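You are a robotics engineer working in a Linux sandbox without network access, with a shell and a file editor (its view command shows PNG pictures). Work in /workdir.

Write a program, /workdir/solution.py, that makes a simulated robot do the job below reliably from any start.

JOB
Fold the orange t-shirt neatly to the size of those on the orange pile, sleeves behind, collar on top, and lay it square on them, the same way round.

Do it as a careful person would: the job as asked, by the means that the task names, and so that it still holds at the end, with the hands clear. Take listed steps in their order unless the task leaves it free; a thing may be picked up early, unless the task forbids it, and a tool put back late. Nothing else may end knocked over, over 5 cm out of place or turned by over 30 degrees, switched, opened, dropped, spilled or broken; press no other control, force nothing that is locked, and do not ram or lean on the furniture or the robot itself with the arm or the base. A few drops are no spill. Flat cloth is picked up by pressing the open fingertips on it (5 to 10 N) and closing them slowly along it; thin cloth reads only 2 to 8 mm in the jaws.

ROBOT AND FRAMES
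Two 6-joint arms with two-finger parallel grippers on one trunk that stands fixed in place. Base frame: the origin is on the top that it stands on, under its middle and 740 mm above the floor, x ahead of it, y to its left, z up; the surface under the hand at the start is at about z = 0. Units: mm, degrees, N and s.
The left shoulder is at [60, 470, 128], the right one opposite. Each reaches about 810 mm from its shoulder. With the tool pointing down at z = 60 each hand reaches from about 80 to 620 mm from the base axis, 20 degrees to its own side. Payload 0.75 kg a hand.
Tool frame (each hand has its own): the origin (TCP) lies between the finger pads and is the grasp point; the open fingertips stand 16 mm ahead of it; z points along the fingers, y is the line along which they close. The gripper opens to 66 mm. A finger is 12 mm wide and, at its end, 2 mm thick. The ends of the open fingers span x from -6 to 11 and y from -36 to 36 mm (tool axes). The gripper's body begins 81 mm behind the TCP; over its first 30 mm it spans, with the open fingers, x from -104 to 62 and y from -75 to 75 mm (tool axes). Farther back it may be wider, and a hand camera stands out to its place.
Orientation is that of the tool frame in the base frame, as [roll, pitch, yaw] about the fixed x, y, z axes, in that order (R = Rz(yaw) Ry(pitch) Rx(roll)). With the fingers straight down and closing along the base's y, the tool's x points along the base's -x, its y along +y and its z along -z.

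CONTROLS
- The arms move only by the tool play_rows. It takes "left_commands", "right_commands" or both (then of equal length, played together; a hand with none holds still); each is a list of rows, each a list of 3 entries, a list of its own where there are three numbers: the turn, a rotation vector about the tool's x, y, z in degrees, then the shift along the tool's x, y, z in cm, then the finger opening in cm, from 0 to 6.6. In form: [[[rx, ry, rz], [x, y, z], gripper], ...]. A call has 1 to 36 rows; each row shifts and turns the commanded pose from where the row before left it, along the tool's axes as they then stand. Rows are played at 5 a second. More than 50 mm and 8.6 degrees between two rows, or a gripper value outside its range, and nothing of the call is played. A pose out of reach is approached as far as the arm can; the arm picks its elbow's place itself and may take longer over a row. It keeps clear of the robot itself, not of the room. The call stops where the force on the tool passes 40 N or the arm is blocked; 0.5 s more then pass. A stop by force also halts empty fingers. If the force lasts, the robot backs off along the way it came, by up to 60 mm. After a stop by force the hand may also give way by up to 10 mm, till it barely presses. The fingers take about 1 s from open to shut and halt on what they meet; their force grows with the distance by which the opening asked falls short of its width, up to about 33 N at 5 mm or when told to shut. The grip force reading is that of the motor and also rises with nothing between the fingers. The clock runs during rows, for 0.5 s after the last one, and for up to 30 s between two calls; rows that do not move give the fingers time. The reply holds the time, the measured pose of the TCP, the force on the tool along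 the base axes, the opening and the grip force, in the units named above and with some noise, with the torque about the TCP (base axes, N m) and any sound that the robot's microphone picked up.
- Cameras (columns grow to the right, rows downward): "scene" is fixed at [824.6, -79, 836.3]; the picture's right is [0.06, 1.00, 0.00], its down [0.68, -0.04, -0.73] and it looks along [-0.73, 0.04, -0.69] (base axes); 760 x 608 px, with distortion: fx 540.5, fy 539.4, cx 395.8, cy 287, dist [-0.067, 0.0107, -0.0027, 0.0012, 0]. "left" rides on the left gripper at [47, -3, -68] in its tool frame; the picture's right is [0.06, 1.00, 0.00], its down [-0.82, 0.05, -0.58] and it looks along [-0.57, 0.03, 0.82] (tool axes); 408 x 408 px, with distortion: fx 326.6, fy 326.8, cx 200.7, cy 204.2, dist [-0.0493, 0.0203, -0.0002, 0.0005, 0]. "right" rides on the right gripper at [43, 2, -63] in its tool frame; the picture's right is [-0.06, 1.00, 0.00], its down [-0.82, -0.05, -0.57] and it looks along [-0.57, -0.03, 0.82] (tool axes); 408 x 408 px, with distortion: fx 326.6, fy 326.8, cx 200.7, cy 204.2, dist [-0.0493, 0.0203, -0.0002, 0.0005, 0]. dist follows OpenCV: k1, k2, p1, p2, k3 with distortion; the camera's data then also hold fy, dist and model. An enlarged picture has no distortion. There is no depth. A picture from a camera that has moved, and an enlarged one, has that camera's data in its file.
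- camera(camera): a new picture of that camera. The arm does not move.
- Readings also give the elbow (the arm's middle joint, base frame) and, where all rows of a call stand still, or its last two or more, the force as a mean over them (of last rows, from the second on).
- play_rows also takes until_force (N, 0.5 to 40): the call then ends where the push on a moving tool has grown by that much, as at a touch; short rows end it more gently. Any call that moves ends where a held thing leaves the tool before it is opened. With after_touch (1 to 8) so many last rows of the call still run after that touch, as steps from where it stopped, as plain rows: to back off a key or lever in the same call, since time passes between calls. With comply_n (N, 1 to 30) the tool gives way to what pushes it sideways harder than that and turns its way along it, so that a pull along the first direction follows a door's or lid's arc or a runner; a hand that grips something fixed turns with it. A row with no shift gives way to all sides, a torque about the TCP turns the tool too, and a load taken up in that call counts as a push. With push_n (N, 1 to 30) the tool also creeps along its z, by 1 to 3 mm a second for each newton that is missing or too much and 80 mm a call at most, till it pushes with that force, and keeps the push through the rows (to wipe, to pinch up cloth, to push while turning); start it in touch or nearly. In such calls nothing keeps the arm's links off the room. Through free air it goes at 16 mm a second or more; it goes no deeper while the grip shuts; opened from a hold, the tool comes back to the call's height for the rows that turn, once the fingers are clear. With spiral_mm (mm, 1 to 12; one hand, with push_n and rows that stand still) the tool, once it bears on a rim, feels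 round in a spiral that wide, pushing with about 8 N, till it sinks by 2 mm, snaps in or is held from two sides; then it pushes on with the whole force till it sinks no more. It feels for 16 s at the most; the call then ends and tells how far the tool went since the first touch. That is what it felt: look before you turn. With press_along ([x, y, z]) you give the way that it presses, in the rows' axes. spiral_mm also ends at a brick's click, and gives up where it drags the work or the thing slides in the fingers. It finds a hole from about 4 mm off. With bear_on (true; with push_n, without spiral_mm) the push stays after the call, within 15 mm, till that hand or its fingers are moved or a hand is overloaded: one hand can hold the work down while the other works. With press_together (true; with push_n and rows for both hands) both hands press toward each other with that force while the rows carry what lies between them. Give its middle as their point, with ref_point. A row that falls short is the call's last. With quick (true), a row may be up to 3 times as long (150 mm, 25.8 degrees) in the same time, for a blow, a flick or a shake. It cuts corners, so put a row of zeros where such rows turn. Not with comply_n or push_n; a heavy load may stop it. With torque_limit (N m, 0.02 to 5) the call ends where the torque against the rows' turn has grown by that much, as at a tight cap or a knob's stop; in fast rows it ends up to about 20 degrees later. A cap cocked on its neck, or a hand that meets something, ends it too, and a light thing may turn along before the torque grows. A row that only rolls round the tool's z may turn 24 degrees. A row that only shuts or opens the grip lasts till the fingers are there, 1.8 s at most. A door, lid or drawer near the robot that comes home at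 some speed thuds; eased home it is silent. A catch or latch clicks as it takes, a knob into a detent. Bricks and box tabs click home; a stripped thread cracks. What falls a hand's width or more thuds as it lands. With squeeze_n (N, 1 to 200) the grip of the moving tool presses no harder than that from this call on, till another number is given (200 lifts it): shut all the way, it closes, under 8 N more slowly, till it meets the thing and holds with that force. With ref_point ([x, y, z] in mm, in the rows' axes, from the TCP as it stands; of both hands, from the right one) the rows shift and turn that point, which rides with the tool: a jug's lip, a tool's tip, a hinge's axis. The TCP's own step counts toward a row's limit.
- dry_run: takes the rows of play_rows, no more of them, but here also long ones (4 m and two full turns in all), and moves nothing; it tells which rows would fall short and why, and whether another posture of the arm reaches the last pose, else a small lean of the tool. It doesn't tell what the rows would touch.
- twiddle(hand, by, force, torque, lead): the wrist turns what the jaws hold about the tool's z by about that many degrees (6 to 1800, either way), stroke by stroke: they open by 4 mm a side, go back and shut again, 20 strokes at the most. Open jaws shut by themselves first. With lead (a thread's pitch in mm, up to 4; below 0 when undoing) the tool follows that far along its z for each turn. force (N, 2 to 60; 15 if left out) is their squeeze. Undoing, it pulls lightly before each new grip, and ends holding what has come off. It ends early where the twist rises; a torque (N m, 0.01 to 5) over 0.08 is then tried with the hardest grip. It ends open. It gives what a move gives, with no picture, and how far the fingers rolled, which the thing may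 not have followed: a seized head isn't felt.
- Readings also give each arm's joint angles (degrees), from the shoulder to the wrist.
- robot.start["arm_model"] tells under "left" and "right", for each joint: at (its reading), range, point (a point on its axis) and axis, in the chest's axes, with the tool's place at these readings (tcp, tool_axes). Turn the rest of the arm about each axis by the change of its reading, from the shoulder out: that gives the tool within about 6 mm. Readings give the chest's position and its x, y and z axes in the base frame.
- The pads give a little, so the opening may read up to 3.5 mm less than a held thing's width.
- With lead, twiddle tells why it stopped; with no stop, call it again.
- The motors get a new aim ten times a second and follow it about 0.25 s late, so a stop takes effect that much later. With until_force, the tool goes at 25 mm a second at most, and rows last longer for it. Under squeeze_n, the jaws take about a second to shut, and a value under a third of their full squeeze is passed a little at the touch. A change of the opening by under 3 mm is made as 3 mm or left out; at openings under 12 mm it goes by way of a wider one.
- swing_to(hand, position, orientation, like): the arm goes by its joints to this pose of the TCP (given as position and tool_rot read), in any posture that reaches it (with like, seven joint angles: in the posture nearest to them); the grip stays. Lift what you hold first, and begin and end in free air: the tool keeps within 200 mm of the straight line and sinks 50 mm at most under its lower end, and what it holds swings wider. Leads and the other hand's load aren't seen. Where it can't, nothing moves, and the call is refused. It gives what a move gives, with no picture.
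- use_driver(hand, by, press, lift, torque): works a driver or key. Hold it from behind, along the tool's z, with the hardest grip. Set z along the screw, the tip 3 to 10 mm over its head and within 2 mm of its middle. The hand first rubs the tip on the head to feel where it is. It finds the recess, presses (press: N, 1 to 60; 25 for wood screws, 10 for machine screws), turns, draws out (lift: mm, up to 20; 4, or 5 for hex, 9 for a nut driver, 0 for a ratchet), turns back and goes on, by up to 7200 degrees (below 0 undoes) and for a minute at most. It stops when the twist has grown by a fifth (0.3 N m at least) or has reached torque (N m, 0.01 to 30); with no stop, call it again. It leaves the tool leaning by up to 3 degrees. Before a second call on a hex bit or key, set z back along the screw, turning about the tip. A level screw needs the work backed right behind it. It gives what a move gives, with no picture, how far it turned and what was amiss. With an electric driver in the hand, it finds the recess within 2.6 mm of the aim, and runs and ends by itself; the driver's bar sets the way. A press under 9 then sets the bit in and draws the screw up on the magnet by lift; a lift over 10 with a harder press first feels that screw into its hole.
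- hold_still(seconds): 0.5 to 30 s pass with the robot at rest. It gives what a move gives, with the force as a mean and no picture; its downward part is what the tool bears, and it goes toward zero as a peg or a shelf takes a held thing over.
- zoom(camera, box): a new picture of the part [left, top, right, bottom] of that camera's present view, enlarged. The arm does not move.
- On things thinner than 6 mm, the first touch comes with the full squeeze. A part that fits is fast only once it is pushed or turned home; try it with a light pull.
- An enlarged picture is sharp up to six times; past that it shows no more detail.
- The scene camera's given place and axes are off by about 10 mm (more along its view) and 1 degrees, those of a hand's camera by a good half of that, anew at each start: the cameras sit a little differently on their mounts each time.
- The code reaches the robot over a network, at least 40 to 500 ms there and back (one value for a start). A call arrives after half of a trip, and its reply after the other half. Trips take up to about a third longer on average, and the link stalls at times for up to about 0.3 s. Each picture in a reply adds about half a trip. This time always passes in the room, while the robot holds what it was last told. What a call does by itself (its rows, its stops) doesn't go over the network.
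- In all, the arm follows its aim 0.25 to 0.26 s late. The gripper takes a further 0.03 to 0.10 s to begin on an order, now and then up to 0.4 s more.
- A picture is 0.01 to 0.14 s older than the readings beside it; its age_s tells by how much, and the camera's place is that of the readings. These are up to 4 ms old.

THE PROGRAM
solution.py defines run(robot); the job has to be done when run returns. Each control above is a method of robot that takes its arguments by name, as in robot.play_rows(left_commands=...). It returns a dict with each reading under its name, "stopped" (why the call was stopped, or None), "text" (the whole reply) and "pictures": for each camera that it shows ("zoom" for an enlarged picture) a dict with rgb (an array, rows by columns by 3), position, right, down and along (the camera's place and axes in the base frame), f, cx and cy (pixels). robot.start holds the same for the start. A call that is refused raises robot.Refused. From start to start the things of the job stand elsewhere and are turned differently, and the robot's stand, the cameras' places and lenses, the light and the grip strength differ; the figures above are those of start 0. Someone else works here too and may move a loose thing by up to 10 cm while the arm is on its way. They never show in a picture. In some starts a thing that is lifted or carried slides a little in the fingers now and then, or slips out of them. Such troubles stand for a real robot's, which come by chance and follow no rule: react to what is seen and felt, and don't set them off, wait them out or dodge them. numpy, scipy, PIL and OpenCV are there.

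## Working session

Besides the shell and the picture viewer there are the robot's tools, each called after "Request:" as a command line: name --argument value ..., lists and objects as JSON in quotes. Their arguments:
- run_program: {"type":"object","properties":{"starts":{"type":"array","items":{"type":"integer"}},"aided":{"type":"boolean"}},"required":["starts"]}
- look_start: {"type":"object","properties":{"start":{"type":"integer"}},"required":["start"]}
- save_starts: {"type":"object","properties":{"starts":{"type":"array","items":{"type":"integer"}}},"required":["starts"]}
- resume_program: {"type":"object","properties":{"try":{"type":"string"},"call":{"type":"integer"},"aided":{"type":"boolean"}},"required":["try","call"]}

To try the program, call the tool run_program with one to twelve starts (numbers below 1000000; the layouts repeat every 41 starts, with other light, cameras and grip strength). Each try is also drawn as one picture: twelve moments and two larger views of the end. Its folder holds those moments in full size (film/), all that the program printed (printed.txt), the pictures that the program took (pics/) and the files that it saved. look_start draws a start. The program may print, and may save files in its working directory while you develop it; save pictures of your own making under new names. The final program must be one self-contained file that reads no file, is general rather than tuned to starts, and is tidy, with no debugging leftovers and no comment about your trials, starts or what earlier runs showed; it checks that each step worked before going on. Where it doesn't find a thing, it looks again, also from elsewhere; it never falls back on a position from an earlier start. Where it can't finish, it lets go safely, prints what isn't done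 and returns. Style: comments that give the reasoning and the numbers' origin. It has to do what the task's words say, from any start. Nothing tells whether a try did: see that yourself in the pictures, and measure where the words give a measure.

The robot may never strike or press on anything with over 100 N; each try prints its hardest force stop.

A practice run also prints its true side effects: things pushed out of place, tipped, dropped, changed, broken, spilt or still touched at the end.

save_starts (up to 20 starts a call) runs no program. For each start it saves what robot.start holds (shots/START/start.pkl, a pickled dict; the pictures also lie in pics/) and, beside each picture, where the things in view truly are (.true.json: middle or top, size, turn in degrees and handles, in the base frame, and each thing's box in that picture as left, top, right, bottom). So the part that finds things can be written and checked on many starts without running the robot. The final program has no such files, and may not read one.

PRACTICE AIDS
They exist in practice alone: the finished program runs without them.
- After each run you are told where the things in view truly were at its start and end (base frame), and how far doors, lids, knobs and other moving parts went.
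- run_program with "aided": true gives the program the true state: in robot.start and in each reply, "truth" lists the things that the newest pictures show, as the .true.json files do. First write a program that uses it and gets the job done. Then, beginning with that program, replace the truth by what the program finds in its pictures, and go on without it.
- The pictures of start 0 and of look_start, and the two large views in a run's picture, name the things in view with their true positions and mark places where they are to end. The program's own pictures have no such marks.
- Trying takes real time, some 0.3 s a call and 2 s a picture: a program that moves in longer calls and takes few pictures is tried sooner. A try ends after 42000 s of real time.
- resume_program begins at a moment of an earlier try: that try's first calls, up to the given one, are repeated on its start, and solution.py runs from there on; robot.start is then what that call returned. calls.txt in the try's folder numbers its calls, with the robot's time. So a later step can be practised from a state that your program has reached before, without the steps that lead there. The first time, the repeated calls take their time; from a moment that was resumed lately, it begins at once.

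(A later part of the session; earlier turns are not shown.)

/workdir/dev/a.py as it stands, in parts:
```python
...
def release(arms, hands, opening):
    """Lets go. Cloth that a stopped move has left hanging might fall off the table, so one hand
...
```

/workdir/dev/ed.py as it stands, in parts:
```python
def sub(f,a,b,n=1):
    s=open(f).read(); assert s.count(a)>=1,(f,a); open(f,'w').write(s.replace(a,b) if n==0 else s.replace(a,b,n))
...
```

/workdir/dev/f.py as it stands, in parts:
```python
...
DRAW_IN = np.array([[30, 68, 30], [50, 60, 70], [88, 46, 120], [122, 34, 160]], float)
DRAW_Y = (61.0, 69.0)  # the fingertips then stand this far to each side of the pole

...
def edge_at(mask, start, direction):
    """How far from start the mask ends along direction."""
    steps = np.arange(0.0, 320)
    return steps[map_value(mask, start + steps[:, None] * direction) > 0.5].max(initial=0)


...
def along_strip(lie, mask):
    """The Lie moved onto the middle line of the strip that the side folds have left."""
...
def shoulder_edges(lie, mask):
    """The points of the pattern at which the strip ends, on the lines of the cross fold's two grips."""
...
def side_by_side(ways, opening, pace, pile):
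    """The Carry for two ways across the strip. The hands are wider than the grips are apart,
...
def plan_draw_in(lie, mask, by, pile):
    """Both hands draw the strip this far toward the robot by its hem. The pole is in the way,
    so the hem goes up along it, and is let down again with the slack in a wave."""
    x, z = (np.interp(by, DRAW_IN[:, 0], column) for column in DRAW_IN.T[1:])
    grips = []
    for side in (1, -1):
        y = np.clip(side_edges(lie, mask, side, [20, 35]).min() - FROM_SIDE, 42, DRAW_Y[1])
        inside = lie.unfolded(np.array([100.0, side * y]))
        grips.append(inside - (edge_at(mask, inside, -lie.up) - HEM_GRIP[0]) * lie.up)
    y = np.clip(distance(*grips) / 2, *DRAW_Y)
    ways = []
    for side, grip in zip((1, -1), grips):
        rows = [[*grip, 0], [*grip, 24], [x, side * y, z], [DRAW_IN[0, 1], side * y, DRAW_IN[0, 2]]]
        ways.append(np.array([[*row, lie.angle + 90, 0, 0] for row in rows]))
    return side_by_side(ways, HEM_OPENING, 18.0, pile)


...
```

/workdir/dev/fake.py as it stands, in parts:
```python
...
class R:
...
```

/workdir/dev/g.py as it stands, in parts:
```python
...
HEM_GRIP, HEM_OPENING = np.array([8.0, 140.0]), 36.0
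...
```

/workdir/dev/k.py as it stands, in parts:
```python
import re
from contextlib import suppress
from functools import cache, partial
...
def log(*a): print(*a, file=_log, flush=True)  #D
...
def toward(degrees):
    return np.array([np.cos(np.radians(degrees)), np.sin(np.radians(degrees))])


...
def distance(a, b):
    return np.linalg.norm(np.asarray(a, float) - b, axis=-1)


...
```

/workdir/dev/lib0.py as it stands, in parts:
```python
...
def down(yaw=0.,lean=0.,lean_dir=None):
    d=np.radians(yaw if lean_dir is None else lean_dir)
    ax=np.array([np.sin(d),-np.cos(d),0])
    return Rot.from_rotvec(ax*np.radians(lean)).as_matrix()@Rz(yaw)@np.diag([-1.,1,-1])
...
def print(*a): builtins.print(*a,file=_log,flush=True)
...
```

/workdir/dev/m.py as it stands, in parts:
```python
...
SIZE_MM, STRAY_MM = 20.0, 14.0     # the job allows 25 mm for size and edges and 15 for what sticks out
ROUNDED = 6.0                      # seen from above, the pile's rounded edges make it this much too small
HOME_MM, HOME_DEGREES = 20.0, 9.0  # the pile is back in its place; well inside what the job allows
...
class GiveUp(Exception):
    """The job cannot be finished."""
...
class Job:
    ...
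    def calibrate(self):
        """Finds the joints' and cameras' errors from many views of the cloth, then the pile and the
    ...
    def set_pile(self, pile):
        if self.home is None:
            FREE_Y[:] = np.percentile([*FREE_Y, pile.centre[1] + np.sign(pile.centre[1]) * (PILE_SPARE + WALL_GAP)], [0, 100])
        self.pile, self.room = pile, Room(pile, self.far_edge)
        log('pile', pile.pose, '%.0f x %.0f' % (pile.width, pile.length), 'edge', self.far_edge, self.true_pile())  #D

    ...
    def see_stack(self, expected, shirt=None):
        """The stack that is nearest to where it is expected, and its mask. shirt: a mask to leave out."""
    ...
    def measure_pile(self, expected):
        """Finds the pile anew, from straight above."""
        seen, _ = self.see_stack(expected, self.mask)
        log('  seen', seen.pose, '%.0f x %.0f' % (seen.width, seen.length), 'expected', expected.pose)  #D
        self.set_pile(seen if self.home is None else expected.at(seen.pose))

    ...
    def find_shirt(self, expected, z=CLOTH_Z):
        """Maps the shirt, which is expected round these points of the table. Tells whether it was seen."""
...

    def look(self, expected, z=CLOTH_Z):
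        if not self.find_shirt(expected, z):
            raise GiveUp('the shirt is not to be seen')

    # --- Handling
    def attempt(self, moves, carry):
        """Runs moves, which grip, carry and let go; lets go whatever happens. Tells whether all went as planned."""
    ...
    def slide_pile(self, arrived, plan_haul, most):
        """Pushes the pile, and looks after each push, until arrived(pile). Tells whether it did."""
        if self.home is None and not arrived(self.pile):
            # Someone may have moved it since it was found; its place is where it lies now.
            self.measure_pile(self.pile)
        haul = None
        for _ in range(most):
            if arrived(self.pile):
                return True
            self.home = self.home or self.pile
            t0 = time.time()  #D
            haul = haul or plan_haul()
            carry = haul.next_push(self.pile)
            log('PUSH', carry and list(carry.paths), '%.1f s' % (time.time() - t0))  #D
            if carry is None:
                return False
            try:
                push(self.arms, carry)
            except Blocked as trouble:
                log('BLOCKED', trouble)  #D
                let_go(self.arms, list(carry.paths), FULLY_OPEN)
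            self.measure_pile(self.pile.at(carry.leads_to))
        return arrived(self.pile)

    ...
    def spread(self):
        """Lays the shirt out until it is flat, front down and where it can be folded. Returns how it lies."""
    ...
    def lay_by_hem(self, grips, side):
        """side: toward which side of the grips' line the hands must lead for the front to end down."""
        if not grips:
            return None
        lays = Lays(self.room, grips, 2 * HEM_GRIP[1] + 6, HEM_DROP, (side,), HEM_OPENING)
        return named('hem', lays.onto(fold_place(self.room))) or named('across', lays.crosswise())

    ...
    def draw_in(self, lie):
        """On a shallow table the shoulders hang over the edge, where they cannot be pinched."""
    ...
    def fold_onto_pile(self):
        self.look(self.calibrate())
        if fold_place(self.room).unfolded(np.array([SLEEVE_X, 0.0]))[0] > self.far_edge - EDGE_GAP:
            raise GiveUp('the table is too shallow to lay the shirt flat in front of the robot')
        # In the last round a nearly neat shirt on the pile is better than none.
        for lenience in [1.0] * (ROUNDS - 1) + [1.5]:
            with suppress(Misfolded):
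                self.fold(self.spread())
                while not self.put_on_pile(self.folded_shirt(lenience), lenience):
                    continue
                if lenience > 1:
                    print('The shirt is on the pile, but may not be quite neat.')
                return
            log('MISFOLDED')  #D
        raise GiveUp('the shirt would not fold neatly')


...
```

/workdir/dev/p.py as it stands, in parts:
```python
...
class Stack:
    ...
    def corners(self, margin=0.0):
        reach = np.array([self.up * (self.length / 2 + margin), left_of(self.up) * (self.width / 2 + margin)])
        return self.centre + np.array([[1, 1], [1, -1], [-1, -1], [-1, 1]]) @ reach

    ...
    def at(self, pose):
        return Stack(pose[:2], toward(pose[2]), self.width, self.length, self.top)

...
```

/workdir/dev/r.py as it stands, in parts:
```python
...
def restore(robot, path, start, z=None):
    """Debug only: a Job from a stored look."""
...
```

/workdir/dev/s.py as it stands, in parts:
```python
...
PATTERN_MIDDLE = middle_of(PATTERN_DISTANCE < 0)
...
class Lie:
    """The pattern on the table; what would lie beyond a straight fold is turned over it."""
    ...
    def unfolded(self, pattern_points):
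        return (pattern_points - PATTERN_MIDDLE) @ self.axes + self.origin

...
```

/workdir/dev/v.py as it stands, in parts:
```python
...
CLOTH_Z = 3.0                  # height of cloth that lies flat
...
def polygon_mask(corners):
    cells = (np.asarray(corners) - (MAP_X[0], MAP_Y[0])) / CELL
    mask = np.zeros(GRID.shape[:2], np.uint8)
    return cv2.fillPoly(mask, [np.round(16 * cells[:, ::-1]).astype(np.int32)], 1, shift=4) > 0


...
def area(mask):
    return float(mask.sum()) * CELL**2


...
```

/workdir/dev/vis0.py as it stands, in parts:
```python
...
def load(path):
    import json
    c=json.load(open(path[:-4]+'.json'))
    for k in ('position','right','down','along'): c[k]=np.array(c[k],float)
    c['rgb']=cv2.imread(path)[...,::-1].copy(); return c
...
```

```bash
cd /workdir/dev; export OMP_NUM_THREADS=1; sed -i 's/^ROUNDED = 6.0 /ROUNDED = 3.0 /; /job.grips_left = 46/d' m.py
time python t16.py 2>&1 | tail -45
```

```text
1 ||ll|l [335. 253. 176.  71.] 167 MB 7s
0 rrrr||rr|rrlrr [ 350. -256. -180.   71.] 168 MB 12s
2 l||lll|ll [341. 233. 174.  52.] 183 MB 11s
3 l||ll|ll [344. 223. 167.  43.] 184 MB 11s
4 lll||l|l [375. 241. 165.  69.] 199 MB 11s
5 ll||l|l [354. 219. 173.  39.] 199 MB 10s
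6 rrrr||r|rrrr [ 411. -210. -153.   56.] 218 MB 12s
7 rlrr||r|rrll [ 363. -235. -169.   57.] 220 MB 12s
8 ||ll|ll [345. 200. 175.  19.] 227 MB 6s
9 ||l|l [389. 221. 153.  58.] 233 MB 7s
10 ||l|l [352. 221. 165.  44.] 245 MB 7s
11 ||ll|ll [ 337.  269. -179.   83.] 246 MB 8s
12 rrr||r|rrrr [ 406. -226. -158.   66.] 245 MB 12s
13 ||l|l [407. 182. 165.  20.] 260 MB 7s
15 ||l|l [340. 212. 170.  32.] 274 MB 7s
14 ll||l|llll [345. 230. 180.  46.] 245 MB 9s
16 l||l|l [378. 238. 164.  67.] 274 MB 11s
17 ll||l|ll [366. 219. 160.  45.] 245 MB 11s
18 ||l|l [ 334.  208. -180.   24.] 274 MB 7s
20 ||ll|ll [344. 225. 176.  44.] 274 MB 8s
19 rrrr||r|rrlr [ 407. -243. -144.   84.] 245 MB 14s
21 ||l|ll [359. 242. 165.  65.] 274 MB 7s
22 llll||l|lrr [365. 245. 179.  63.] 245 MB 9s
24 ||X [  33.  215. -151.   39.] 260 MB 5s
23 ll||l|ll [355. 233. 179.  51.] 274 MB 11s
25 rrr||r|rrrr [ 442. -215. -153.   75.] 275 MB 15s
26 rlr||r|rrrr [ 414. -224. -156.   69.] 274 MB 13s
28 ||ll|l [ 335.  221. -179.   36.] 274 MB 7s
27 rrrr||r|rrlr [ 354. -236. -159.   57.] 284 MB 13s
29 ||l|l [377. 237. 161.  66.] 288 MB 7s
30 ll||l|lll [330. 238. 178.  55.] 292 MB 8s
31 ||l|l [358. 230. 168.  53.] 303 MB 7s
32 l||ll|ll [368. 226. 164.  52.] 292 MB 12s
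33 rrr||r|rrlr [ 385. -234. -163.   64.] 312 MB 14s
34 rrrr||r|rrr [ 401. -234. -160.   70.] 292 MB 13s
35 rlr||r|rrr [ 386. -226. -166.   55.] 312 MB 12s
36 ||l|l [385. 218. 159.  52.] 292 MB 7s
37 l||l|l [ 341.  237. -179.   52.] 312 MB 11s
38 r||rr|rrr [ 424. -278. -131.  113.] 292 MB 12s
39 rrrr||r|rrl [ 370. -237. -154.   63.] 312 MB 12s
real	3m21.545s
user	6m31.154s
sys	0m2.348s
```

```bash
cd /workdir/dev; cat v.py c.py y.py; sed -n 50,130p s.py
```

```text
# ---------------------------------------------------------------------------
# Pictures and the map of the table
# ---------------------------------------------------------------------------

CELL = 2.0                     # mm a map cell
MAP_X, MAP_Y = (-200.0, 780.0), (-720.0, 720.0)
CLOTH_Z = 3.0                  # height of cloth that lies flat
# What the left of the open fingers may hide in a hand's picture, in focal lengths from its middle.
FINGER_SHADOW = np.array([[-0.7, -0.19], [-0.35, -0.32], [-0.26, -0.2], [-0.26, 0.0], [-0.44, 0.7], [-0.7, 0.7]])


def plane_grid(x_range, y_range, cell):
    return np.stack(np.meshgrid(np.arange(*x_range, cell), np.arange(*y_range, cell), indexing='ij'), -1)


GRID = plane_grid(MAP_X, MAP_Y, CELL).astype(np.float32)


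def lifted(points, z):
    points = np.asarray(points)
    return np.concatenate([points, np.full(points.shape[:-1] + (1,), z, points.dtype)], -1)


def map_value(image, points):
    """A map's values at points of the table, interpolated."""
    cells = (np.asarray(points, float) - (MAP_X[0], MAP_Y[0])) / CELL
    return ndimage.map_coordinates(image, np.moveaxis(cells, -1, 0), order=1, mode='nearest', output=float)


def disc(mm):
    size = 2 * int(round(mm / CELL)) + 1
    return cv2.getStructuringElement(cv2.MORPH_ELLIPSE, (size, size))


def grown(mask, mm):
    change = cv2.dilate if mm > 0 else cv2.erode
    return change(mask.astype(np.uint8), disc(abs(mm))) > 0


def signed_distance(mask):
    """Distance in mm to the mask's outline, below 0 inside."""
    inside, outside = (cv2.distanceTransform(m.astype(np.uint8), cv2.DIST_L2, 5) for m in (mask, ~mask))
    return CELL * np.where(mask, 0.5 - inside, outside - 0.5)


def polygon_mask(corners):
    cells = (np.asarray(corners) - (MAP_X[0], MAP_Y[0])) / CELL
    mask = np.zeros(GRID.shape[:2], np.uint8)
    return cv2.fillPoly(mask, [np.round(16 * cells[:, ::-1]).astype(np.int32)], 1, shift=4) > 0


def outline(mask):
    """The points of a mask's outline, in order."""
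    contours, _ = cv2.findContours(mask.astype(np.uint8), cv2.RETR_EXTERNAL, cv2.CHAIN_APPROX_NONE)
    cells = max(contours, key=len)[:, 0]
    return GRID[cells[:, 1], cells[:, 0]].astype(float)


def area(mask):
    return float(mask.sum()) * CELL**2


def is_orange(rgb):
    """By the ratios of the colours, so that neither light nor shade matters. Overexposed, it turns yellow."""
    red, green, blue = np.moveaxis(cv2.GaussianBlur(rgb, (0, 0), 0.8).astype(np.float32), -1, 0)
    return (red - blue > 0.25 * (red + blue) + 5) & (green > 0.4 * red) & (green < np.where(red > 235, 256, 0.88 * red))


def behind_fingers(x, y):
    """Whether the open fingers may hide the direction (x, y, 1) of a hand's camera."""
    edge = np.interp(y, FINGER_SHADOW[1:5, 1], FINGER_SHADOW[1:5, 0])
    top = np.interp(-np.abs(x), FINGER_SHADOW[:2, 0], FINGER_SHADOW[:2, 1])
    return (-np.abs(x) < edge) & (y > top)


class View:
    """A picture with its camera's place, which calibration may correct."""

    def __init__(self, picture, camera, readings):
        self.rgb, self.camera, self.readings = picture['rgb'], camera, readings
        self.focal = np.array([picture['f'], picture.get('fy', picture['f'])])
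        self.middle = np.array([picture['cx'], picture['cy']])
        self.bend = np.array(picture.get('dist', np.zeros(5)), float)
        self.given_position = np.array(picture['position'], float)
        self.given_axes = np.array([picture['right'], picture['down'], picture['along']], float).T
        self.position, self.axes = self.given_position, self.given_axes
        self.joints = dict(readings)

    def corrected(self, errors):
        """The camera's place for its errors: six joint offsets, a turn and a shift on the mount."""
        slip = Rotation.from_rotvec(errors[6:9], degrees=True).as_matrix()
        if self.camera not in HANDS:
            return self.given_position + self.given_axes @ errors[9:], self.given_axes @ slip
        _, _, tcp, axes = forward(self.camera, self.readings[self.camera] + np.array([np.zeros(6), errors[:6]]))
        change = axes[1] @ axes[0].T
        position = tcp[1] + change @ (self.given_position + self.given_axes @ errors[9:] - tcp[0])
        return position, change @ self.given_axes @ slip

    def correct(self, errors):
        self.position, self.axes = self.corrected(errors[self.camera])
        self.joints = {hand: self.readings[hand] + errors[hand][:6] for hand in HANDS}
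        return self

    def pixels(self, points):
        """Where points of the room show; far off the picture for those that cannot show."""
        local = (points - self.position.astype(points.dtype)) @ self.axes.astype(points.dtype)
        depth = np.maximum(local[..., 2], 1)
        x, y = local[..., 0] / depth, local[..., 1] / depth
        k1, k2, p1, p2 = map(float, self.bend[:4])
        r2 = np.minimum(x * x + y * y, 4)
        scale = 1 + k1 * r2 + k2 * r2 * r2
        bent = np.stack([x * scale + 2 * p1 * x * y + p2 * (r2 + 2 * x * x),
                         y * scale + p1 * (r2 + 2 * y * y) + 2 * p2 * x * y], -1)
        return np.where((r2 < 1.5)[..., None], bent * self.focal + self.middle, -1e4).astype(np.float32)

    def sample(self, image, points):
        at = self.pixels(points)
        return cv2.remap(image, at[..., 0], at[..., 1], cv2.INTER_LINEAR)

    def unhidden(self):
        """1 for the pixels that the robot does not cover, else 0."""
        rows, columns = self.rgb.shape[:2]
        clear = np.zeros((rows, columns), np.uint8)
        clear[2:-2, 2:-2] = 1
        if self.camera in HANDS:
            x, y = np.moveaxis((plane_grid((0, columns), (0, rows), 1) - self.middle) / self.focal, -1, 0)
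            clear[behind_fingers(x, y).T] = 0
        parts = [([0, 0, z], POLE_RADIUS - 6) for z in range(90, 560, 12)]
        parts += [([0, 0, z], POLE_FOOT_RADIUS - 8) for z in (30, 60)] + [([0, 0, 620], POLE_HEAD[1])]
        for hand in HANDS:
            elbow = forward(hand, self.joints[hand])[0]
            parts += [(point, ARM_BALL) for point in between(SHOULDER[hand], elbow)]
            parts += [(SHOULDER[hand] - [0, 0, down], 70) for down in (0, 70)]
            if hand != self.camera:
                parts += zip(balls(hand, self.joints[hand]), BALL_RADII + 8)
                parts.append((fingertip(hand, self.joints[hand]), 42))
        for centre, radius in parts:
            centre = np.array(centre, float)
            depth = (centre - self.position) @ self.axes[:, 2]
            at = self.pixels(centre)
            if depth > radius and at[0] > -1e3:
                cv2.circle(clear, (int(at[0]), int(at[1])), int(self.focal[0] * radius / depth), 0, -1)
        return clear


class TableMap:
    """The views laid onto a level plane and averaged; steep and near views count most."""

    def __init__(self, views=(), z=CLOTH_Z, pile=None):
        self.z, self.pile, self.views = z, pile, []
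        self.weight = np.zeros(GRID.shape[:2], np.float32)
        self.sums = np.zeros(GRID.shape[:2] + (4,), np.float32)
        for view in views:
            self.add(view)

    def add(self, view):
        points = lifted(GRID, self.z)
        clear = view.unhidden()
        if self.pile is not None:
            box = view.pixels(self.pile.box(margin=3))
            if box.min() > -1e3:
                cv2.fillConvexPoly(clear, cv2.convexHull(box.astype(np.int32)), 0)
        reach = distance(points, view.position).astype(np.float32)
        weight = (view.sample(clear.astype(np.float32), points) > 0.99) * (
            (view.position[2] - self.z) / reach)**8 * (400 / reach)**2
        layers = np.dstack([view.rgb, is_orange(view.rgb)]).astype(np.float32)
        self.weight += weight
        self.sums += weight[..., None] * view.sample(layers, points)
        self.views.append(view)

    @property
    def known(self):
        return self.weight > 0.01

    @property
    def well_seen(self):
        """Seen from less than about 40 degrees off the vertical."""
        return self.weight > 0.06

    @property
    def colour(self):
        return self.sums[..., :3] / np.maximum(self.weight, 1e-9)[..., None]

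    @property
    def orange(self):
        return self.known & (self.sums[..., 3] > 0.5 * self.weight)

    def far_edge(self):
        """The x at which the light table top ends, at the dark floor or at a dark back rail;
        where neither shows, it goes on as far as the arms reach."""
        grey = np.where(self.known & ~grown(self.orange, 25), self.colour.mean(-1), np.nan)
        grey = grey[:, np.abs(GRID[0, :, 1]) < 340]
        step = int(16 / CELL)
        ratios = grey[step:] / grey[:-step]
        seen = np.isfinite(ratios).sum(1)
        drops = ((ratios < 0.82).sum(1) > 0.5 * seen) & (seen > 30) & (GRID[step:, 0, 0] > 160)
        return float(GRID[step:, 0, 0][drops][0]) if drops.any() else 700.0


# ---------------------------------------------------------------------------
# Calibration: the joint readings are off by some degrees, the cameras sit loosely on their mounts
# ---------------------------------------------------------------------------

CAMERAS = HANDS + ('scene',)
# How large the errors are likely to be: joint offsets and turn on the mount in degrees,
# shift on the mount in mm (most along the view).
ERROR_SIZES = {'left': np.array([1.5, 0.5, 0.5, 3, 1.5, 2.5, 0.4, 0.4, 0.4, 3, 3, 8]),
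               'scene': np.array([0, 0, 0, 0, 0, 0, 0.7, 0.7, 0.7, 6, 6, 14])}
ERROR_SIZES['right'] = ERROR_SIZES['left']
FEATURE_Z, FEATURE_CELL = 35.0, 0.8  # about the height of the heap and the pile


def cloth_features(view, centre):
    """Spots of the cloth's mottle and creases round centre: rough place, ray (camera axes), look."""
    points = lifted(plane_grid((-170, 170), (-170, 170), FEATURE_CELL) + centre, FEATURE_Z)
    # Seen as from above, the same spot looks alike from any side.
    image = view.sample(view.rgb, points)
    cloth = cv2.morphologyEx(is_orange(image).astype(np.uint8), cv2.MORPH_CLOSE, np.ones((41, 41)))
    cloth &= cv2.erode(view.sample(view.unhidden(), points), np.ones((21, 21)))
    if cloth.sum() < 5000:
        return None
    grey = cv2.cvtColor(image, cv2.COLOR_RGB2GRAY)
    sift = cv2.SIFT_create(contrastThreshold=0.008)
    spots = list({spot.pt: spot for spot in sift.detect(grey, cloth) if spot.size > 3.5}.values())
    if len(spots) < 8:
        return None
    for spot in spots:
        spot.angle = 0
    spots, looks = sift.compute(grey, spots)
    places = lifted(points[0, 0, :2] + FEATURE_CELL * np.array([spot.pt[::-1] for spot in spots]), FEATURE_Z)
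    return places, unit(places - view.position) @ view.axes, np.sqrt(looks / looks.sum(1, keepdims=True))


def matched_rays(views, centres):
    """Pairs of rays to the same spot: the two views' numbers and the two rays."""
    pairs = []
    for centre in centres:
        features = [(i, found) for i, view in enumerate(views) if (found := cloth_features(view, centre))]
        for n, (i, (places_i, rays_i, looks_i)) in enumerate(features):
            for j, (places_j, rays_j, looks_j) in features[:n]:
                unlike = 2 - 2 * looks_i @ looks_j.T
                unlike[distance(places_i[:, None], places_j) > 80] = 9
                best, ranked = unlike.argmin(1), np.sort(unlike, 1)
                sure = np.nonzero((ranked[:, 0] < np.minimum(0.55 * ranked[:, 1], 0.25))
                                  & (unlike.argmin(0)[best] == np.arange(len(best))))[0]
                if len(sure) >= 6:
                    pairs += [(i, j, rays_i[k], rays_j[best[k]]) for k in sure[::1 + len(sure) // 50]]
    return [np.array(column) for column in zip(*pairs)]


def ray_gaps(poses, first, second, rays_first, rays_second):
    """By how many mm each pair of rays misses, and where it comes closest."""
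    positions, axes = (np.array(part) for part in zip(*poses))
    a = np.einsum('nij,nj->ni', axes[first], rays_first)
    b = np.einsum('nij,nj->ni', axes[second], rays_second)
    across, base = np.cross(a, b), positions[second] - positions[first]
    sine = np.linalg.norm(across, axis=1) + 1e-6
    along = (np.cross(base, b) * across).sum(1) / sine**2
    return (base * across).sum(1) / sine, positions[first] + along[:, None] * a


def fit_errors(views, pairs):
    """The cameras' errors that make the rays meet, and the gaps that remain."""
    def unpack(sizes):
        return {camera: ERROR_SIZES[camera] * part for camera, part in zip(CAMERAS, sizes.reshape(3, 12))}

    def gaps(sizes):
        errors = unpack(sizes)
        return ray_gaps([view.corrected(errors[view.camera]) for view in views], *pairs)[0]

    def misfit(sizes, tolerance):
        # False matches must not pull, so large gaps count less and less.
        gap = gaps(sizes) / tolerance
        return np.r_[0.5 * tolerance * np.sign(gap) * np.sqrt(np.log1p(gap**2)), sizes]

    sizes = np.zeros(36)
    for tolerance in (10, 3, 1):
        sizes = least_squares(misfit, sizes, args=(tolerance,), max_nfev=12).x
    return unpack(sizes), np.abs(gaps(sizes))


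# ---------------------------------------------------------------------------
# Looking
# ---------------------------------------------------------------------------

class Outlooks:
    """Many postures in which a hand's camera looks down at the table."""

    def __init__(self, hand, arms, picture):
        tcp, axes = arms.read_pose(hand)
        view = View(picture, hand, {})
        mount, mount_axes = (view.position - tcp) @ axes, axes.T @ view.axes
        x, y, z, bearing, slant, roll = np.random.default_rng(0).uniform(
            (40, -200, 270, 0, 0, 0), (680, 480, 600, 360, 42, 360), (24000, 6)).T
        places = np.c_[x, SIDE[hand] * y, z]
        camera_axes = turn(2, bearing) @ turn(1, 180 - slant) @ turn(2, roll)
        tool = camera_axes @ mount_axes.T
        q = inverse(hand, places - tool @ mount, tool)
        good = np.nonzero((q[:, 2] > 34) & (q[:, 4] > 22) & (np.abs(q[:, 3]) < 85) & (np.abs(q[:, 5]) < 150))[0]
        good = good[allowed(hand, q[good]) & (fingertip(hand, q[good])[:, 2] > 180)]
        self.joints, self.places, self.axes = q[good], places[good], camera_axes[good]

    def quality(self, points):
        """How well each posture shows each point: 0 where hidden, up to 1 from straight above."""
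        rays = points - self.places[:, None]
        x, y, depth = np.moveaxis(rays @ self.axes, -1, 0)
        x, y = x / np.maximum(depth, 1), y / np.maximum(depth, 1)
        # The picture spans 0.62 focal lengths to each side; the rest is left for the pose's errors.
        shown = (np.maximum(np.abs(x), np.abs(y)) < 0.56) & ~behind_fingers(1.15 * x, y + 0.04)
        return shown * (-unit(rays)[..., 2])**2


class Eyes:
    def __init__(self, robot, arms):
        self.robot, self.arms = robot, arms
        self.errors = {camera: np.zeros(12) for camera in CAMERAS}
        self.outlooks = {hand: Outlooks(hand, arms, robot.start['pictures'][hand]) for hand in HANDS}

    def take(self, camera):
        readings = {hand: self.arms.read_joints(hand) for hand in HANDS}
        return View(self.robot.camera(camera=camera)['pictures'][camera], camera, readings).correct(self.errors)

    def take_from(self, hand, q):
        """A picture from this posture, or None if the arm cannot get there."""
        if self.arms.route(hand, q) is None:
            self.arms.go_park(other(hand))
        with suppress(Blocked):
            if self.arms.travel(hand, q):
                # The picture is up to 0.14 s older than the camera's place, so the arm has to be at rest.
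                self.arms.play([({hand: q}, None, ROW_MM)])
                return self.take(hand)
        return None

    def ranked_outlooks(self, points):
        """(score, hand, posture), best first; a short way there counts a little."""
        points = points[::1 + len(points) // 120]
        found = []
        for hand in HANDS:
            outlooks = self.outlooks[hand]
            shown = outlooks.quality(points).mean(1)
            scores = shown * (1 - np.abs(outlooks.joints - self.arms.aim(hand)).max(1) / 1500)
            found += [(scores[i], hand, outlooks.joints[i]) for i in np.argsort(-scores)[:6] if shown[i] > 0]
        return sorted(found, key=lambda entry: -entry[0])

    def view_of(self, points):
        """A new picture that shows as much of these points as one picture can, or None."""
        for _, hand, q in self.ranked_outlooks(points):
            if view := self.take_from(hand, q):
                return view
        return None

    def fill(self, table, wanted, most):
        """Adds views to the map until the cells that wanted(table) asks for are seen well."""
        for _ in range(most):
            missing = grown(wanted(table) & ~table.well_seen, -4)
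            if area(missing) < 200:
                break
            view = self.view_of(lifted(GRID[missing], table.z))
            if view is None:
                break
            table.add(view)
            if area(missing & table.well_seen) < 0.1 * area(missing):
                break
        return table

    def varied_views(self, hand, centres, count, seed):
        """Views of the cloth from postures as unlike each other as can be, which tells the errors apart."""
        outlooks = self.outlooks[hand]
        ring = np.array([70 * toward(angle) for angle in range(0, 360, 45)])
        shown = [(outlooks.quality(lifted(centre + ring, FEATURE_Z)) > 0.45).all(1)
                 & (distance(outlooks.places, lifted(centre, FEATURE_Z)) < 520) for centre in centres]
        candidates = outlooks.joints[np.any(shown, 0)]
        if not len(candidates):
            return []
        scaled = candidates / (candidates.std(0) + 5)
        chosen = [seed % len(candidates)]
        while len(chosen) < count:
            chosen.append(int(np.argmax(distance(scaled[:, None], scaled[chosen]).min(1))))
        views = []
        while chosen:
            nearest = min(chosen, key=lambda i: np.abs(candidates[i] - self.arms.aim(hand)).max())
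            chosen.remove(nearest)
            views.append(self.take_from(hand, candidates[nearest]))
        self.arms.go_park(hand)
        return [view for view in views if view]


def other(hand):
    return HANDS[hand == 'left']
        return [map_value(PATTERN_DISTANCE, self.on_pattern(at)) for at in (points, self.turned_over(points))]

    def outline_distance(self, points):
        return np.maximum(np.minimum(*self.layer_distances(points)), self.beyond(points))

    def is_free(self, pattern_point):
        """Whether this corner has no other layer over or under it, or lies at the fold's end."""
        point = self.on_table(pattern_point[None])
        return max(self.layer_distances(point))[0] > 12 or abs(self.beyond(point)[0]) < 35

    def span(self, grips):
        """How far two grips can be drawn apart, if each takes every layer that lies there."""
        held = []
        for grip in grips:
            layers = self.on_pattern(np.array([grip, self.turned_over(grip)]))
            outside = map_value(PATTERN_DISTANCE, layers)
            held.append(layers[outside < max(outside.min(), 0) + 8])
        return max(distance(held[0][:, None], held[1]).min(), distance(*grips))


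def fit_lie(mask, guesses, far_edge=np.inf):
    """The Lie that matches the mask best, refined from each of the guesses of its numbers.
    What hangs over the table's far edge tells nothing."""
    near = (grown(mask, 70) & (GRID[..., 0] < far_edge - 25))[::4, ::4]
    points, seen = GRID[::4, ::4][near].astype(float), signed_distance(mask)[::4, ::4][near]
    lies = []
    for numbers in guesses:
        for band in (25, 8):
            numbers = least_squares(lambda n: np.tanh(Lie(*n).outline_distance(points) / band) - np.tanh(seen / band),
                                    numbers, x_scale='jac', max_nfev=12, diff_step=None).x
        lie = Lie(*numbers)
        covered = lie.outline_distance(points) < 0
        lie.match = (covered & (seen < 0)).sum() / (covered | (seen < 0)).sum()
        lies.append(lie)
    return max(lies, key=lambda lie: lie.match)


class Folds:
    """The shapes of the pattern folded once in every way, to compare a mask with."""

    def __init__(self):
        # Points behind a fold that runs along the y axis, with the shape's middle at y = 0.
        self.points = plane_grid((-495, 0), (-330, 331), 10).reshape(-1, 2).astype(float)
        self.numbers, shapes = [], []
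        for angle in range(0, 360, 6):
            reach = ((PATTERN - PATTERN_MIDDLE) @ toward(-angle)).max()
            for depth in np.arange(0, reach + 12, 12):
                covered = Lie(-depth, 0, angle, 0, depth).outline_distance(self.points) < 0
                shift = -self.points[covered, 1].mean()
                self.numbers.append((depth, shift, angle))
                shapes.append(Lie(-depth, shift, angle, 0, depth).outline_distance(self.points) < 0)
        self.shapes = np.array(shapes, np.float32)

    def lie(self, mask):
        """A fold shows as a long edge of the mask's hull."""
        hull = cv2.approxPolyDP(cv2.convexHull(outline(mask).astype(np.float32)), 14, True)[:, 0].astype(float)
        edges = sorted(zip(hull, np.roll(hull, -1, 0)), key=lambda edge: -distance(*edge))[:4]
        middle, guesses = middle_of(mask), []
        for a, b in edges:
            normal = left_of(unit(b - a))
            normal *= np.sign((a - middle) @ normal)
            axes = np.array([normal, left_of(normal)])
            foot = middle + normal * np.percentile((outline(mask) - middle) @ normal, 90)
            seen = (map_value(mask, foot + self.points @ axes) > 0.5).astype(np.float32)
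            common = self.shapes @ seen
            matches = common / (self.shapes.sum(1) + seen.sum() - common)
            for n in np.argsort(-matches)[:2]:
                depth, shift, angle = self.numbers[n]
                guesses.append((matches[n], [*(foot + np.array([-depth, shift]) @ axes),
                                             angle + heading(normal), heading(normal), depth]))
        folded = fit_lie(mask, [numbers for _, numbers in sorted(guesses, key=lambda guess: -guess[0])[:4]])
        # On a shirt that is nearly flat, a fold would only be made up to explain the tucked sleeves.
        return fit_lie(mask, [[*middle, folded.angle]]) if nearly_flat(mask) else folded
```

```bash
cd /workdir/dev; export OMP_NUM_THREADS=1; cat > /tmp/e1.py <<'EOF'
from ed import *
sub('m.py','''        if self.home is None and not arrived(self.pile):
            # Someone may have moved it since it was found; its place is where it lies now.
            self.measure_pile(self.pile)
''','')
sub('m.py','''        self.look(self.calibrate())
''','''        self.look(self.calibrate())
        self.measure_pile(self.pile)
''')
sub('m.py','''        """Finds the pile anew, from straight above."""''','''        """Finds the pile anew, from straight above; a push or someone else may have moved it."""''')
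sub('m.py','''    def look(self, expected, z=CLOTH_Z):
        if not self.find_shirt(expected, z):
            raise GiveUp('the shirt is not to be seen')
''','''    def pile_strayed(self):
        """Cloth along most of a side of the pile may be the pile itself, moved by someone. Tells whether it is."""
        beside = polygon_mask(self.pile.corners(margin=30)) & ~polygon_mask(self.pile.corners(margin=14))
        if area(beside & self.table.orange) < 1600:
            return False
        seen, _ = self.see_stack(self.pile)
        log('  STRAYED?', seen.pose, seen.width, seen.length)  #D
        alike = max(abs(seen.width - self.pile.width), abs(seen.length - self.pile.length)) < 15
        if not alike or distance(seen.corners(), self.pile.corners()).max() < 15:
            return False
        self.set_pile(self.pile.at(seen.pose))
        return True

    def look(self, expected, z=CLOTH_Z):
        if not self.find_shirt(expected, z) or (self.pile_strayed() and not self.find_shirt(expected, z)):
            raise GiveUp('the shirt is not to be seen')
''')
sub('k.py','import re\n','''"""Folds the loose orange t-shirt and lays it on the pile of folded ones.

1. Many views of the cloth tell the errors of the joint readings and of the cameras' places.
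2. The pile is slid aside if it lies where the shirt has to be spread.
3. The shirt is pinched off the table, hung up and laid down again: by whatever stands out, by its
   ends, by its cuffs, by its hem, until it lies flat with its front down.
4. Both sides are folded onto its back, and the collar's half over the hem.
5. With the pile within reach of both hands, they lift the folded shirt onto it and pat it flat.
6. The pile is slid back to its place.

Every grip is followed by a look, and a shirt that has not come out neat is spread and folded anew.
Lengths are in mm and angles in degrees, in the base frame unless told otherwise.
"""
import re
''')
EOF
PYTHONPATH=. python /tmp/e1.py; cat > strip.sh <<'EOF'
#!/bin/bash
# the final program: the dev files without their debug lines
cd /workdir/dev; cat k.py v.py c.py y.py p.py s.py a.py g.py f.py u.py w.py m.py | grep -v '#D$' > ${1:-../solution.py}; python -m py_compile ${1:-../solution.py} && wc -l ${1:-../solution.py}; python -m pyflakes ${1:-../solution.py}
EOF
chmod +x strip.sh; ./strip.sh /tmp/final.py; cat t7.py fake.py r.py
```

```text
2434 /tmp/final.py
exec(open('/workdir/dev/fake.py').read())
f0='/workdir/runs/031_start2/look08.pkl'
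D=pickle.load(open(f0,'rb'))
job=restore(R(D['commanded']),f0,2); job.pile.top=42.
fs=iter(['031_start2/look09','031_start2/look10','031_start2/look11','031_start2/look11'])
def look(expected,z=CLOTH_Z):
    D=pickle.load(open('/workdir/runs/%s.pkl'%next(fs),'rb'))
    def mk(d):
        v = View.__new__(View); v.__dict__.update(d); return v
    job.table=TableMap([mk(d) for d in D['views']],z,pile=job.pile); job.mask=pieces(job.table.orange&~polygon_mask(job.pile.corners(14)))[0]
job.look=look; job.see_stack=lambda e,s=None:(e,polygon_mask(e.corners()))
pl=fold_place(job.room); lie=tracked(fit_lie(job.mask,[[*pl.origin,0]],job.far_edge),job.mask,(1,-1),job.far_edge); print(lie.unfolded(np.zeros(2)),lie.angle,flaws(lie,job.mask,job.far_edge))
job.fold(lie); print(job.put_on_pile(job.folded_shirt(1.),1.)); print(job.return_pile())
# offline robot: follows commands exactly, returns stored pictures
import sys,os
os.chdir('/tmp'); exec(open('/workdir/solution.py').read())
S=pickle.load(open('/workdir/shots/11/start.pkl','rb'))
class R:
    start=dict(S); Refused=KeyError
    def __init__(s,cmd):
        s.pose={h:[np.array(cmd[h][0]),np.array(cmd[h][1])] for h in HANDS}; s.t=0; s.start=s.reply()
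    def reply(s):
        r=dict(stopped=None,clock=s.t)
        for h in HANDS:
            r[h+'_position']=s.pose[h][0]; r[h+'_tool_rot']=Rotation.from_matrix(s.pose[h][1]).as_euler('xyz',degrees=True); r[h+'_width']=5; r[h+'_force']=[0,0,0]; r[h+'_finger_force']=0
        return r
    def play_rows(s,left_commands=None,right_commands=None,**k):
        for h,rows in (('left',left_commands),('right',right_commands)):
            for t,d,g in rows or []:
                assert np.linalg.norm(t)<=8.6 and np.linalg.norm(d)<=5, (t,d)
                s.pose[h][0]=s.pose[h][0]+s.pose[h][1]@np.array(d)*10; s.pose[h][1]=s.pose[h][1]@Rotation.from_rotvec(t,degrees=True).as_matrix()
        s.t+=0.2*len(left_commands or right_commands)+0.5
        return s.reply()
    def camera(s,camera): return dict(pictures=S['pictures'])


import os


def restore(robot, path, start, z=None):
    """Debug only: a Job from a stored look."""
    D = pickle.load(open(path, 'rb')); S = pickle.load(open('/workdir/shots/%d/start.pkl' % (start if os.path.exists('/workdir/shots/%d' % start) else start % 41), 'rb'))
    class Fake: pass
    fake = Fake(); fake.start = S
    job = Job(fake)
    job.arms.robot = job.eyes.robot = robot
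    job.arms.reply = robot.start
    job.arms.commanded = D['commanded']
    job.arms.opening = {h: 66.0 for h in HANDS}
    job.eyes.errors = D['errors']; job.arms.offset = {h: D['errors'][h][:6] for h in HANDS}
    stack = lambda d: Stack(**{k: d[k] for k in ('centre', 'up', 'width', 'length', 'top')})
    job.far_edge = D["edge"]; job.set_pile(stack(D['pile'])); job.tag = 'restored'
    if D.get('home'): job.home = stack(D['home'])
    if 'free' in D: FREE_Y[:] = D['free']
    def mk(d):
        v = View.__new__(View); v.__dict__.update(d); return v
    job.table = TableMap([mk(d) for d in D['views']], z or D.get('z', CLOTH_Z), pile=job.pile)
    job.mask = pieces(job.table.orange & ~polygon_mask(job.pile.corners(14)))[0]
    return job
python3.13: No module named pyflakes
```

```bash
cd /workdir/dev; export OMP_NUM_THREADS=1; ./build.sh k.py v.py c.py y.py p.py s.py a.py g.py f.py u.py w.py m.py r.py; rm -f /tmp/log.txt; python t7.py; grep -v "play t" /tmp/log.txt | cut -c1-150 | tail -22; cat > t39.py <<'EOF'
exec(open('/workdir/dev/fake.py').read())
f0='/workdir/runs/042_start104/look34.pkl'
D=pickle.load(open(f0,'rb'))
class R2(R):
    n=0
    def play_rows(s,left_commands=None,right_commands=None):
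        rows=left_commands or right_commands
        if len(rows)>30 and left_commands and right_commands and s.n<2:
            s.n+=1
            r=R.play_rows(s,left_commands[:12],right_commands[:12]); r['right hand out of reach, approached as far as the arm can']='row 12 (row 12: the arm is stretched; short by %s mm and 1.0 degrees)'%('5.0' if s.n==1 else '25.0'); return r
        return R.play_rows(s,left_commands,right_commands)
job=restore(R2(D['commanded']),f0,104)
carry=job.lay_by_hem([np.array([97.4,-105.2]),np.array([369.9,-73.1])],1) ; c2=job.lay_by_hem([np.array([97.4,-105.2]),np.array([369.9,-73.1])],-1)
carry=carry if carry and carry.kind=='hem' else c2
print(job.attempt(pinch_and_carry,carry))
# draw in
for n,org,ang,nxt in ((14,[110.3,-.7],0.,(15,15,15,15)),(27,[104.3,-6.6],5.2,(28,))):
    f0='/workdir/runs/042_start104/look%d.pkl'%n; D=pickle.load(open(f0,'rb')); job=restore(R(D['commanded']),f0,104)
    fs=iter(nxt)
    def look(e,z=CLOTH_Z):
        j=restore(R(D['commanded']),'/workdir/runs/042_start104/look%d.pkl'%next(fs),104); job.table,job.mask=j.table,j.mask
    job.look=look
    lie=Lie(*(np.array(org)+PATTERN_MIDDLE[0]*toward(ang)),ang)
    try:
        l=job.draw_in(along_strip(lie,job.mask)); print(l.unfolded(np.zeros(2)),l.angle,shoulder_edges(along_strip(l,job.mask),job.mask))
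    except Misfolded: print('misfolded')
EOF
rm /tmp/log.txt; python t39.py; cut -c1-200 /tmp/log.txt | awk '/^pile/{n++} n<2 || /CARRY/'
```

```text
2510 ../solution.py
[106.4  -0.5] 1.8254204296804428 1.9685992544605113
True
None
pinched [('left', array([485.8,  94.2,  -3. ]), array([489.5,  90.9,  -0. ]), 5), ('right', array([480.3, -77.8,  -3. ]), array([483.9, -74.3,  -0. ])
  dark from collar end 107
  folded 186 x 238 sticks 8 square 0.88 flaw 0.57 [168.9   3.  179.9] print [-18.8  -4.2]
  seen [322.6 391.3 159.6] 177 x 224 expected [322.6 391.3 159.6]
pile [322.6 391.3 159.6] 177 x 224 edge 586.0 []
  push to [308.7 244.7 179.6] total 5.0 lean 16.0
PUSH ['left'] 5.2 s
  felt {'left': np.float64(0.25792870069835416)}
  seen [308.7 244.7 179.6] 177 x 224 expected [308.7 244.7 179.6]
pile [308.7 244.7 179.6] 177 x 224 edge 586.0 []
  moved [0. 0.] gap 60
CARRY transfer 0.09 {'right': (array([152.9, -97.2,  25.4, 179.9]), array([293.8, 193.6,  73. , 179.6])), 'left': (array([153.2, 102.2,  25.4,  -0.1])
  felt {'right': np.float64(-1.4346328736260574), 'left': np.float64(-1.358837543902247)}
  scooped {'left': (array([153.1,  42.2,  26. ]), 5), 'right': (array([153. , -37.2,  26. ]), 5)}
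  LAID flaw 0.07 177 x 224 sticks 1 [0. 0.] 0.0
pile [308.7 244.7 179.6] 177 x 224 edge 586.0 []
  push to [321.5 343.2 155.6] total 2.8 lean 16.0
PUSH ['left'] 2.0 s
  felt {'left': np.float64(-1.749566813875079)}
  seen [321.5 343.2 155.6] 177 x 224 expected [321.5 343.2 155.6]
pile [321.5 343.2 155.6] 177 x 224 edge 586.0 []
  HOME 0.75 [306.6 345.1 152. ] [321.5 343.2 155.6]
False
misfolded
[-17.2 -26.8] 5.337097281760732 [[407.1  79. ]
 [416.  -72. ]]
pile [ 324.8  355.4 -177.5] 178 x 219 edge 440.0 []
CARRY restored 0.41 {'left': (array([  97.4, -105.2,    0. ,  186.7]), array([111. , 142.5,  12. ,  90. ])), 'right': (array([369.9, -73.1,   0. , 186.7]), array([ 111. , -143.5,   12. ,   90. ]))}
  play t=7.7 rows 36 sim 7.7 real 0 l tip [333.6 100.3 220.9] err [ 0. -0.  0.] F [0 0 0] w 5.0/0
  play t=9.8 rows 8 sim 2.1 real 0 l tip [  97.4 -105.2   85. ] err [-0. -0.  0.] F [0 0 0] w 5.0/0
  play t=14.9 rows 23 sim 5.1 real 0 r tip [369.9 -73.1  85. ] err [0. 0. 0.] F [0 0 0] w 5.0/0
  play t=15.8 rows 2 sim 0.9 real 0 l tip [  97.4 -105.2   28. ] err [-0. -0.  0.] F [0 0 0] w 5.0/0 r tip [369.9 -73.1  28. ] err [ 0.  0. -0.] F [0 0 0] w 5.0/0
  play t=16.9 rows 3 sim 1.1 real 0 l tip [  97.1 -100.2   -3. ] err [-0. -0. -0.] F [0 0 0] w 5.0/0 r tip [366.8 -77.   -3. ] err [ 0.  0. -0.] F [0 0 0] w 5.0/0
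  play t=17.6 rows 1 sim 0.7 real 0 l tip [  97.1 -100.2   -3. ] err [-0. -0. -0.] F [0 0 0] w 5.0/0 r tip [366.8 -77.   -3. ] err [ 0.  0. -0.] F [0 0 0] w 5.0/0
pinched [('left', array([  97.1, -100.2,   -3. ]), array([  97.4, -105.2,   -0. ]), 5), ('right', array([366.8, -77. ,  -3. ]), array([369.9, -73.1,   0. ]), 5)]
  play t=20.5 rows 12 sim 2.9 real 0 l tip [281.7  36.3 303.3] err [-0. -0.  0.] F [0 0 0] w 5.0/0 r tip [ 505.8 -134.3  302.4] err [0. 0. 0.] F [0 0 0] w 5.0/0
TROUBLE False ['row 12 (row 12: the arm is stretched; short by 5.0 mm and 1.0 degrees)']
  play t=23.4 rows 35 sim 2.9 real 0 l tip [562.3 135.6 422. ] err [439.9   3.6 403.1] F [0 0 0] w 5.0/0 r tip [ 578.  -143.8  420.8] err [455.9 -10.2 404.9] F [0 0 0] w 5.0/0
TROUBLE out of reach ['row 12 (row 12: the arm is stretched; short by 25.0 mm and 1.0 degrees)']
BLOCKED out of reach
  play t=24.1 rows 1 sim 0.7 real 0 r tip [ 578.  -143.8  420.8] err [0. 0. 0.] F [0 0 0] w 5.0/0
  play t=25.6 rows 5 sim 1.5 real 0 r tip [ 524.7 -178.   508.2] err [0. 0. 0.] F [0 0 0] w 5.0/0
  play t=29.3 rows 16 sim 3.7 real 0 r tip [ 300. -420.  270.] err [0. 0. 0.] F [0 0 0] w 5.0/0
  play t=31.6 rows 9 sim 2.3 real 0 l tip [220.  70. 380.] err [ 0. -0.  0.] F [0 0 0] w 5.0/0
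  play t=33.5 rows 7 sim 1.9 real 0 l tip [220.  70. 100.] err [ 0. -0. -0.] F [0 0 0] w 5.0/0
  play t=34.2 rows 1 sim 0.7 real 0 l tip [220.  70. 100.] err [ 0. -0. -0.] F [0 0 0] w 5.0/0
  play t=35.7 rows 5 sim 1.5 real 0 l tip [220.  70. 195.] err [ 0. -0. -0.] F [0 0 0] w 5.0/0
CARRY draw 0.43 {'left': (array([105.8,  38.1,   0. ,  91.6]), array([68. , 61. , 30. , 91.6])), 'right': (array([107.9, -71.9,   0. ,  91.6]), array([ 68. , -61. ,  30. ,  91.6]))}
CARRY draw 0.43 {'left': (array([101. ,  49.7,   0. ,  91.2]), array([68. , 61.5, 30. , 91.2])), 'right': (array([105.4, -73.2,   0. ,  91.2]), array([ 68. , -61.5,  30. ,  91.2]))}
CARRY draw 0.43 {'left': (array([101. ,  49.8,   0. ,  91.2]), array([68. , 61.5, 30. , 91.2])), 'right': (array([105.4, -73.2,   0. ,  91.2]), array([ 68. , -61.5,  30. ,  91.2]))}
CARRY draw 0.43 {'left': (array([101. ,  49.8,   0. ,  91.1]), array([68. , 61.5, 30. , 91.1])), 'right': (array([105.4, -73.1,   0. ,  91.1]), array([ 68. , -61.5,  30. ,  91.1]))}
CARRY draw 0.51 {'left': (array([93. , 42.7,  0. , 95. ]), array([68., 61., 30., 95.])), 'right': (array([101.4, -77. ,   0. ,  95. ]), array([ 68., -61.,  30.,  95.]))}
```

```bash
cd /workdir/dev; export OMP_NUM_THREADS=1; cat > /tmp/e1.py <<'EOF'
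from ed import *
sub('f.py',"(edge_at(mask, inside, -lie.up) - HEM_GRIP[0]) * lie.up)","(edge_at(mask, inside, -lie.up) - DRAW_BITE + DRAW_OPENING / 2) * lie.up)")
sub('f.py',"side_by_side(ways, HEM_OPENING, 18.0, pile)","side_by_side(ways, DRAW_OPENING, 18.0, pile)")
sub('f.py',"DRAW_Y = (61.0","DRAW_BITE, DRAW_OPENING = 34.0, 42.0  # deep enough to hold the side flaps too\nDRAW_Y = (61.0")
EOF
PYTHONPATH=. python /tmp/e1.py; ./build.sh k.py v.py c.py y.py p.py s.py a.py g.py f.py u.py w.py m.py r.py; rm /tmp/log.txt; python t39.py; grep CARRY /tmp/log.txt | cut -c1-200; ./build.sh k.py v.py c.py y.py p.py s.py a.py g.py f.py u.py w.py m.py; mkdir -p old/v045; cp ?.py old/v045/; df -h /workdir | tail -1
```

```text
2511 ../solution.py
False
misfolded
[-17.2 -26.8] 5.337097281760732 [[407.1  79. ]
 [416.  -72. ]]
CARRY restored 0.41 {'left': (array([  97.4, -105.2,    0. ,  186.7]), array([111. , 142.5,  12. ,  90. ])), 'right': (array([369.9, -73.1,   0. , 186.7]), array([ 111. , -143.5,   12. ,   90. ]))}
CARRY draw 0.43 {'left': (array([110.8,  38.3,   0. ,  91.6]), array([68. , 61. , 30. , 91.6])), 'right': (array([112.9, -71.7,   0. ,  91.6]), array([ 68. , -61. ,  30. ,  91.6]))}
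CARRY draw 0.43 {'left': (array([106. ,  49.8,   0. ,  91.2]), array([68. , 61.5, 30. , 91.2])), 'right': (array([110.4, -73.1,   0. ,  91.2]), array([ 68. , -61.5,  30. ,  91.2]))}
CARRY draw 0.43 {'left': (array([105.9,  49.9,   0. ,  91.2]), array([68. , 61.5, 30. , 91.2])), 'right': (array([110.4, -73.1,   0. ,  91.2]), array([ 68. , -61.5,  30. ,  91.2]))}
CARRY draw 0.43 {'left': (array([106. ,  49.9,   0. ,  91.1]), array([68. , 61.5, 30. , 91.1])), 'right': (array([110.4, -73. ,   0. ,  91.1]), array([ 68. , -61.5,  30. ,  91.1]))}
CARRY draw 0.51 {'left': (array([98. , 43.1,  0. , 95. ]), array([68., 61., 30., 95.])), 'right': (array([106.4, -76.6,   0. ,  95. ]), array([ 68., -61.,  30.,  95.]))}
2486 ../solution.py
/dev/vda        252G  4.0G   78G   5% /
```

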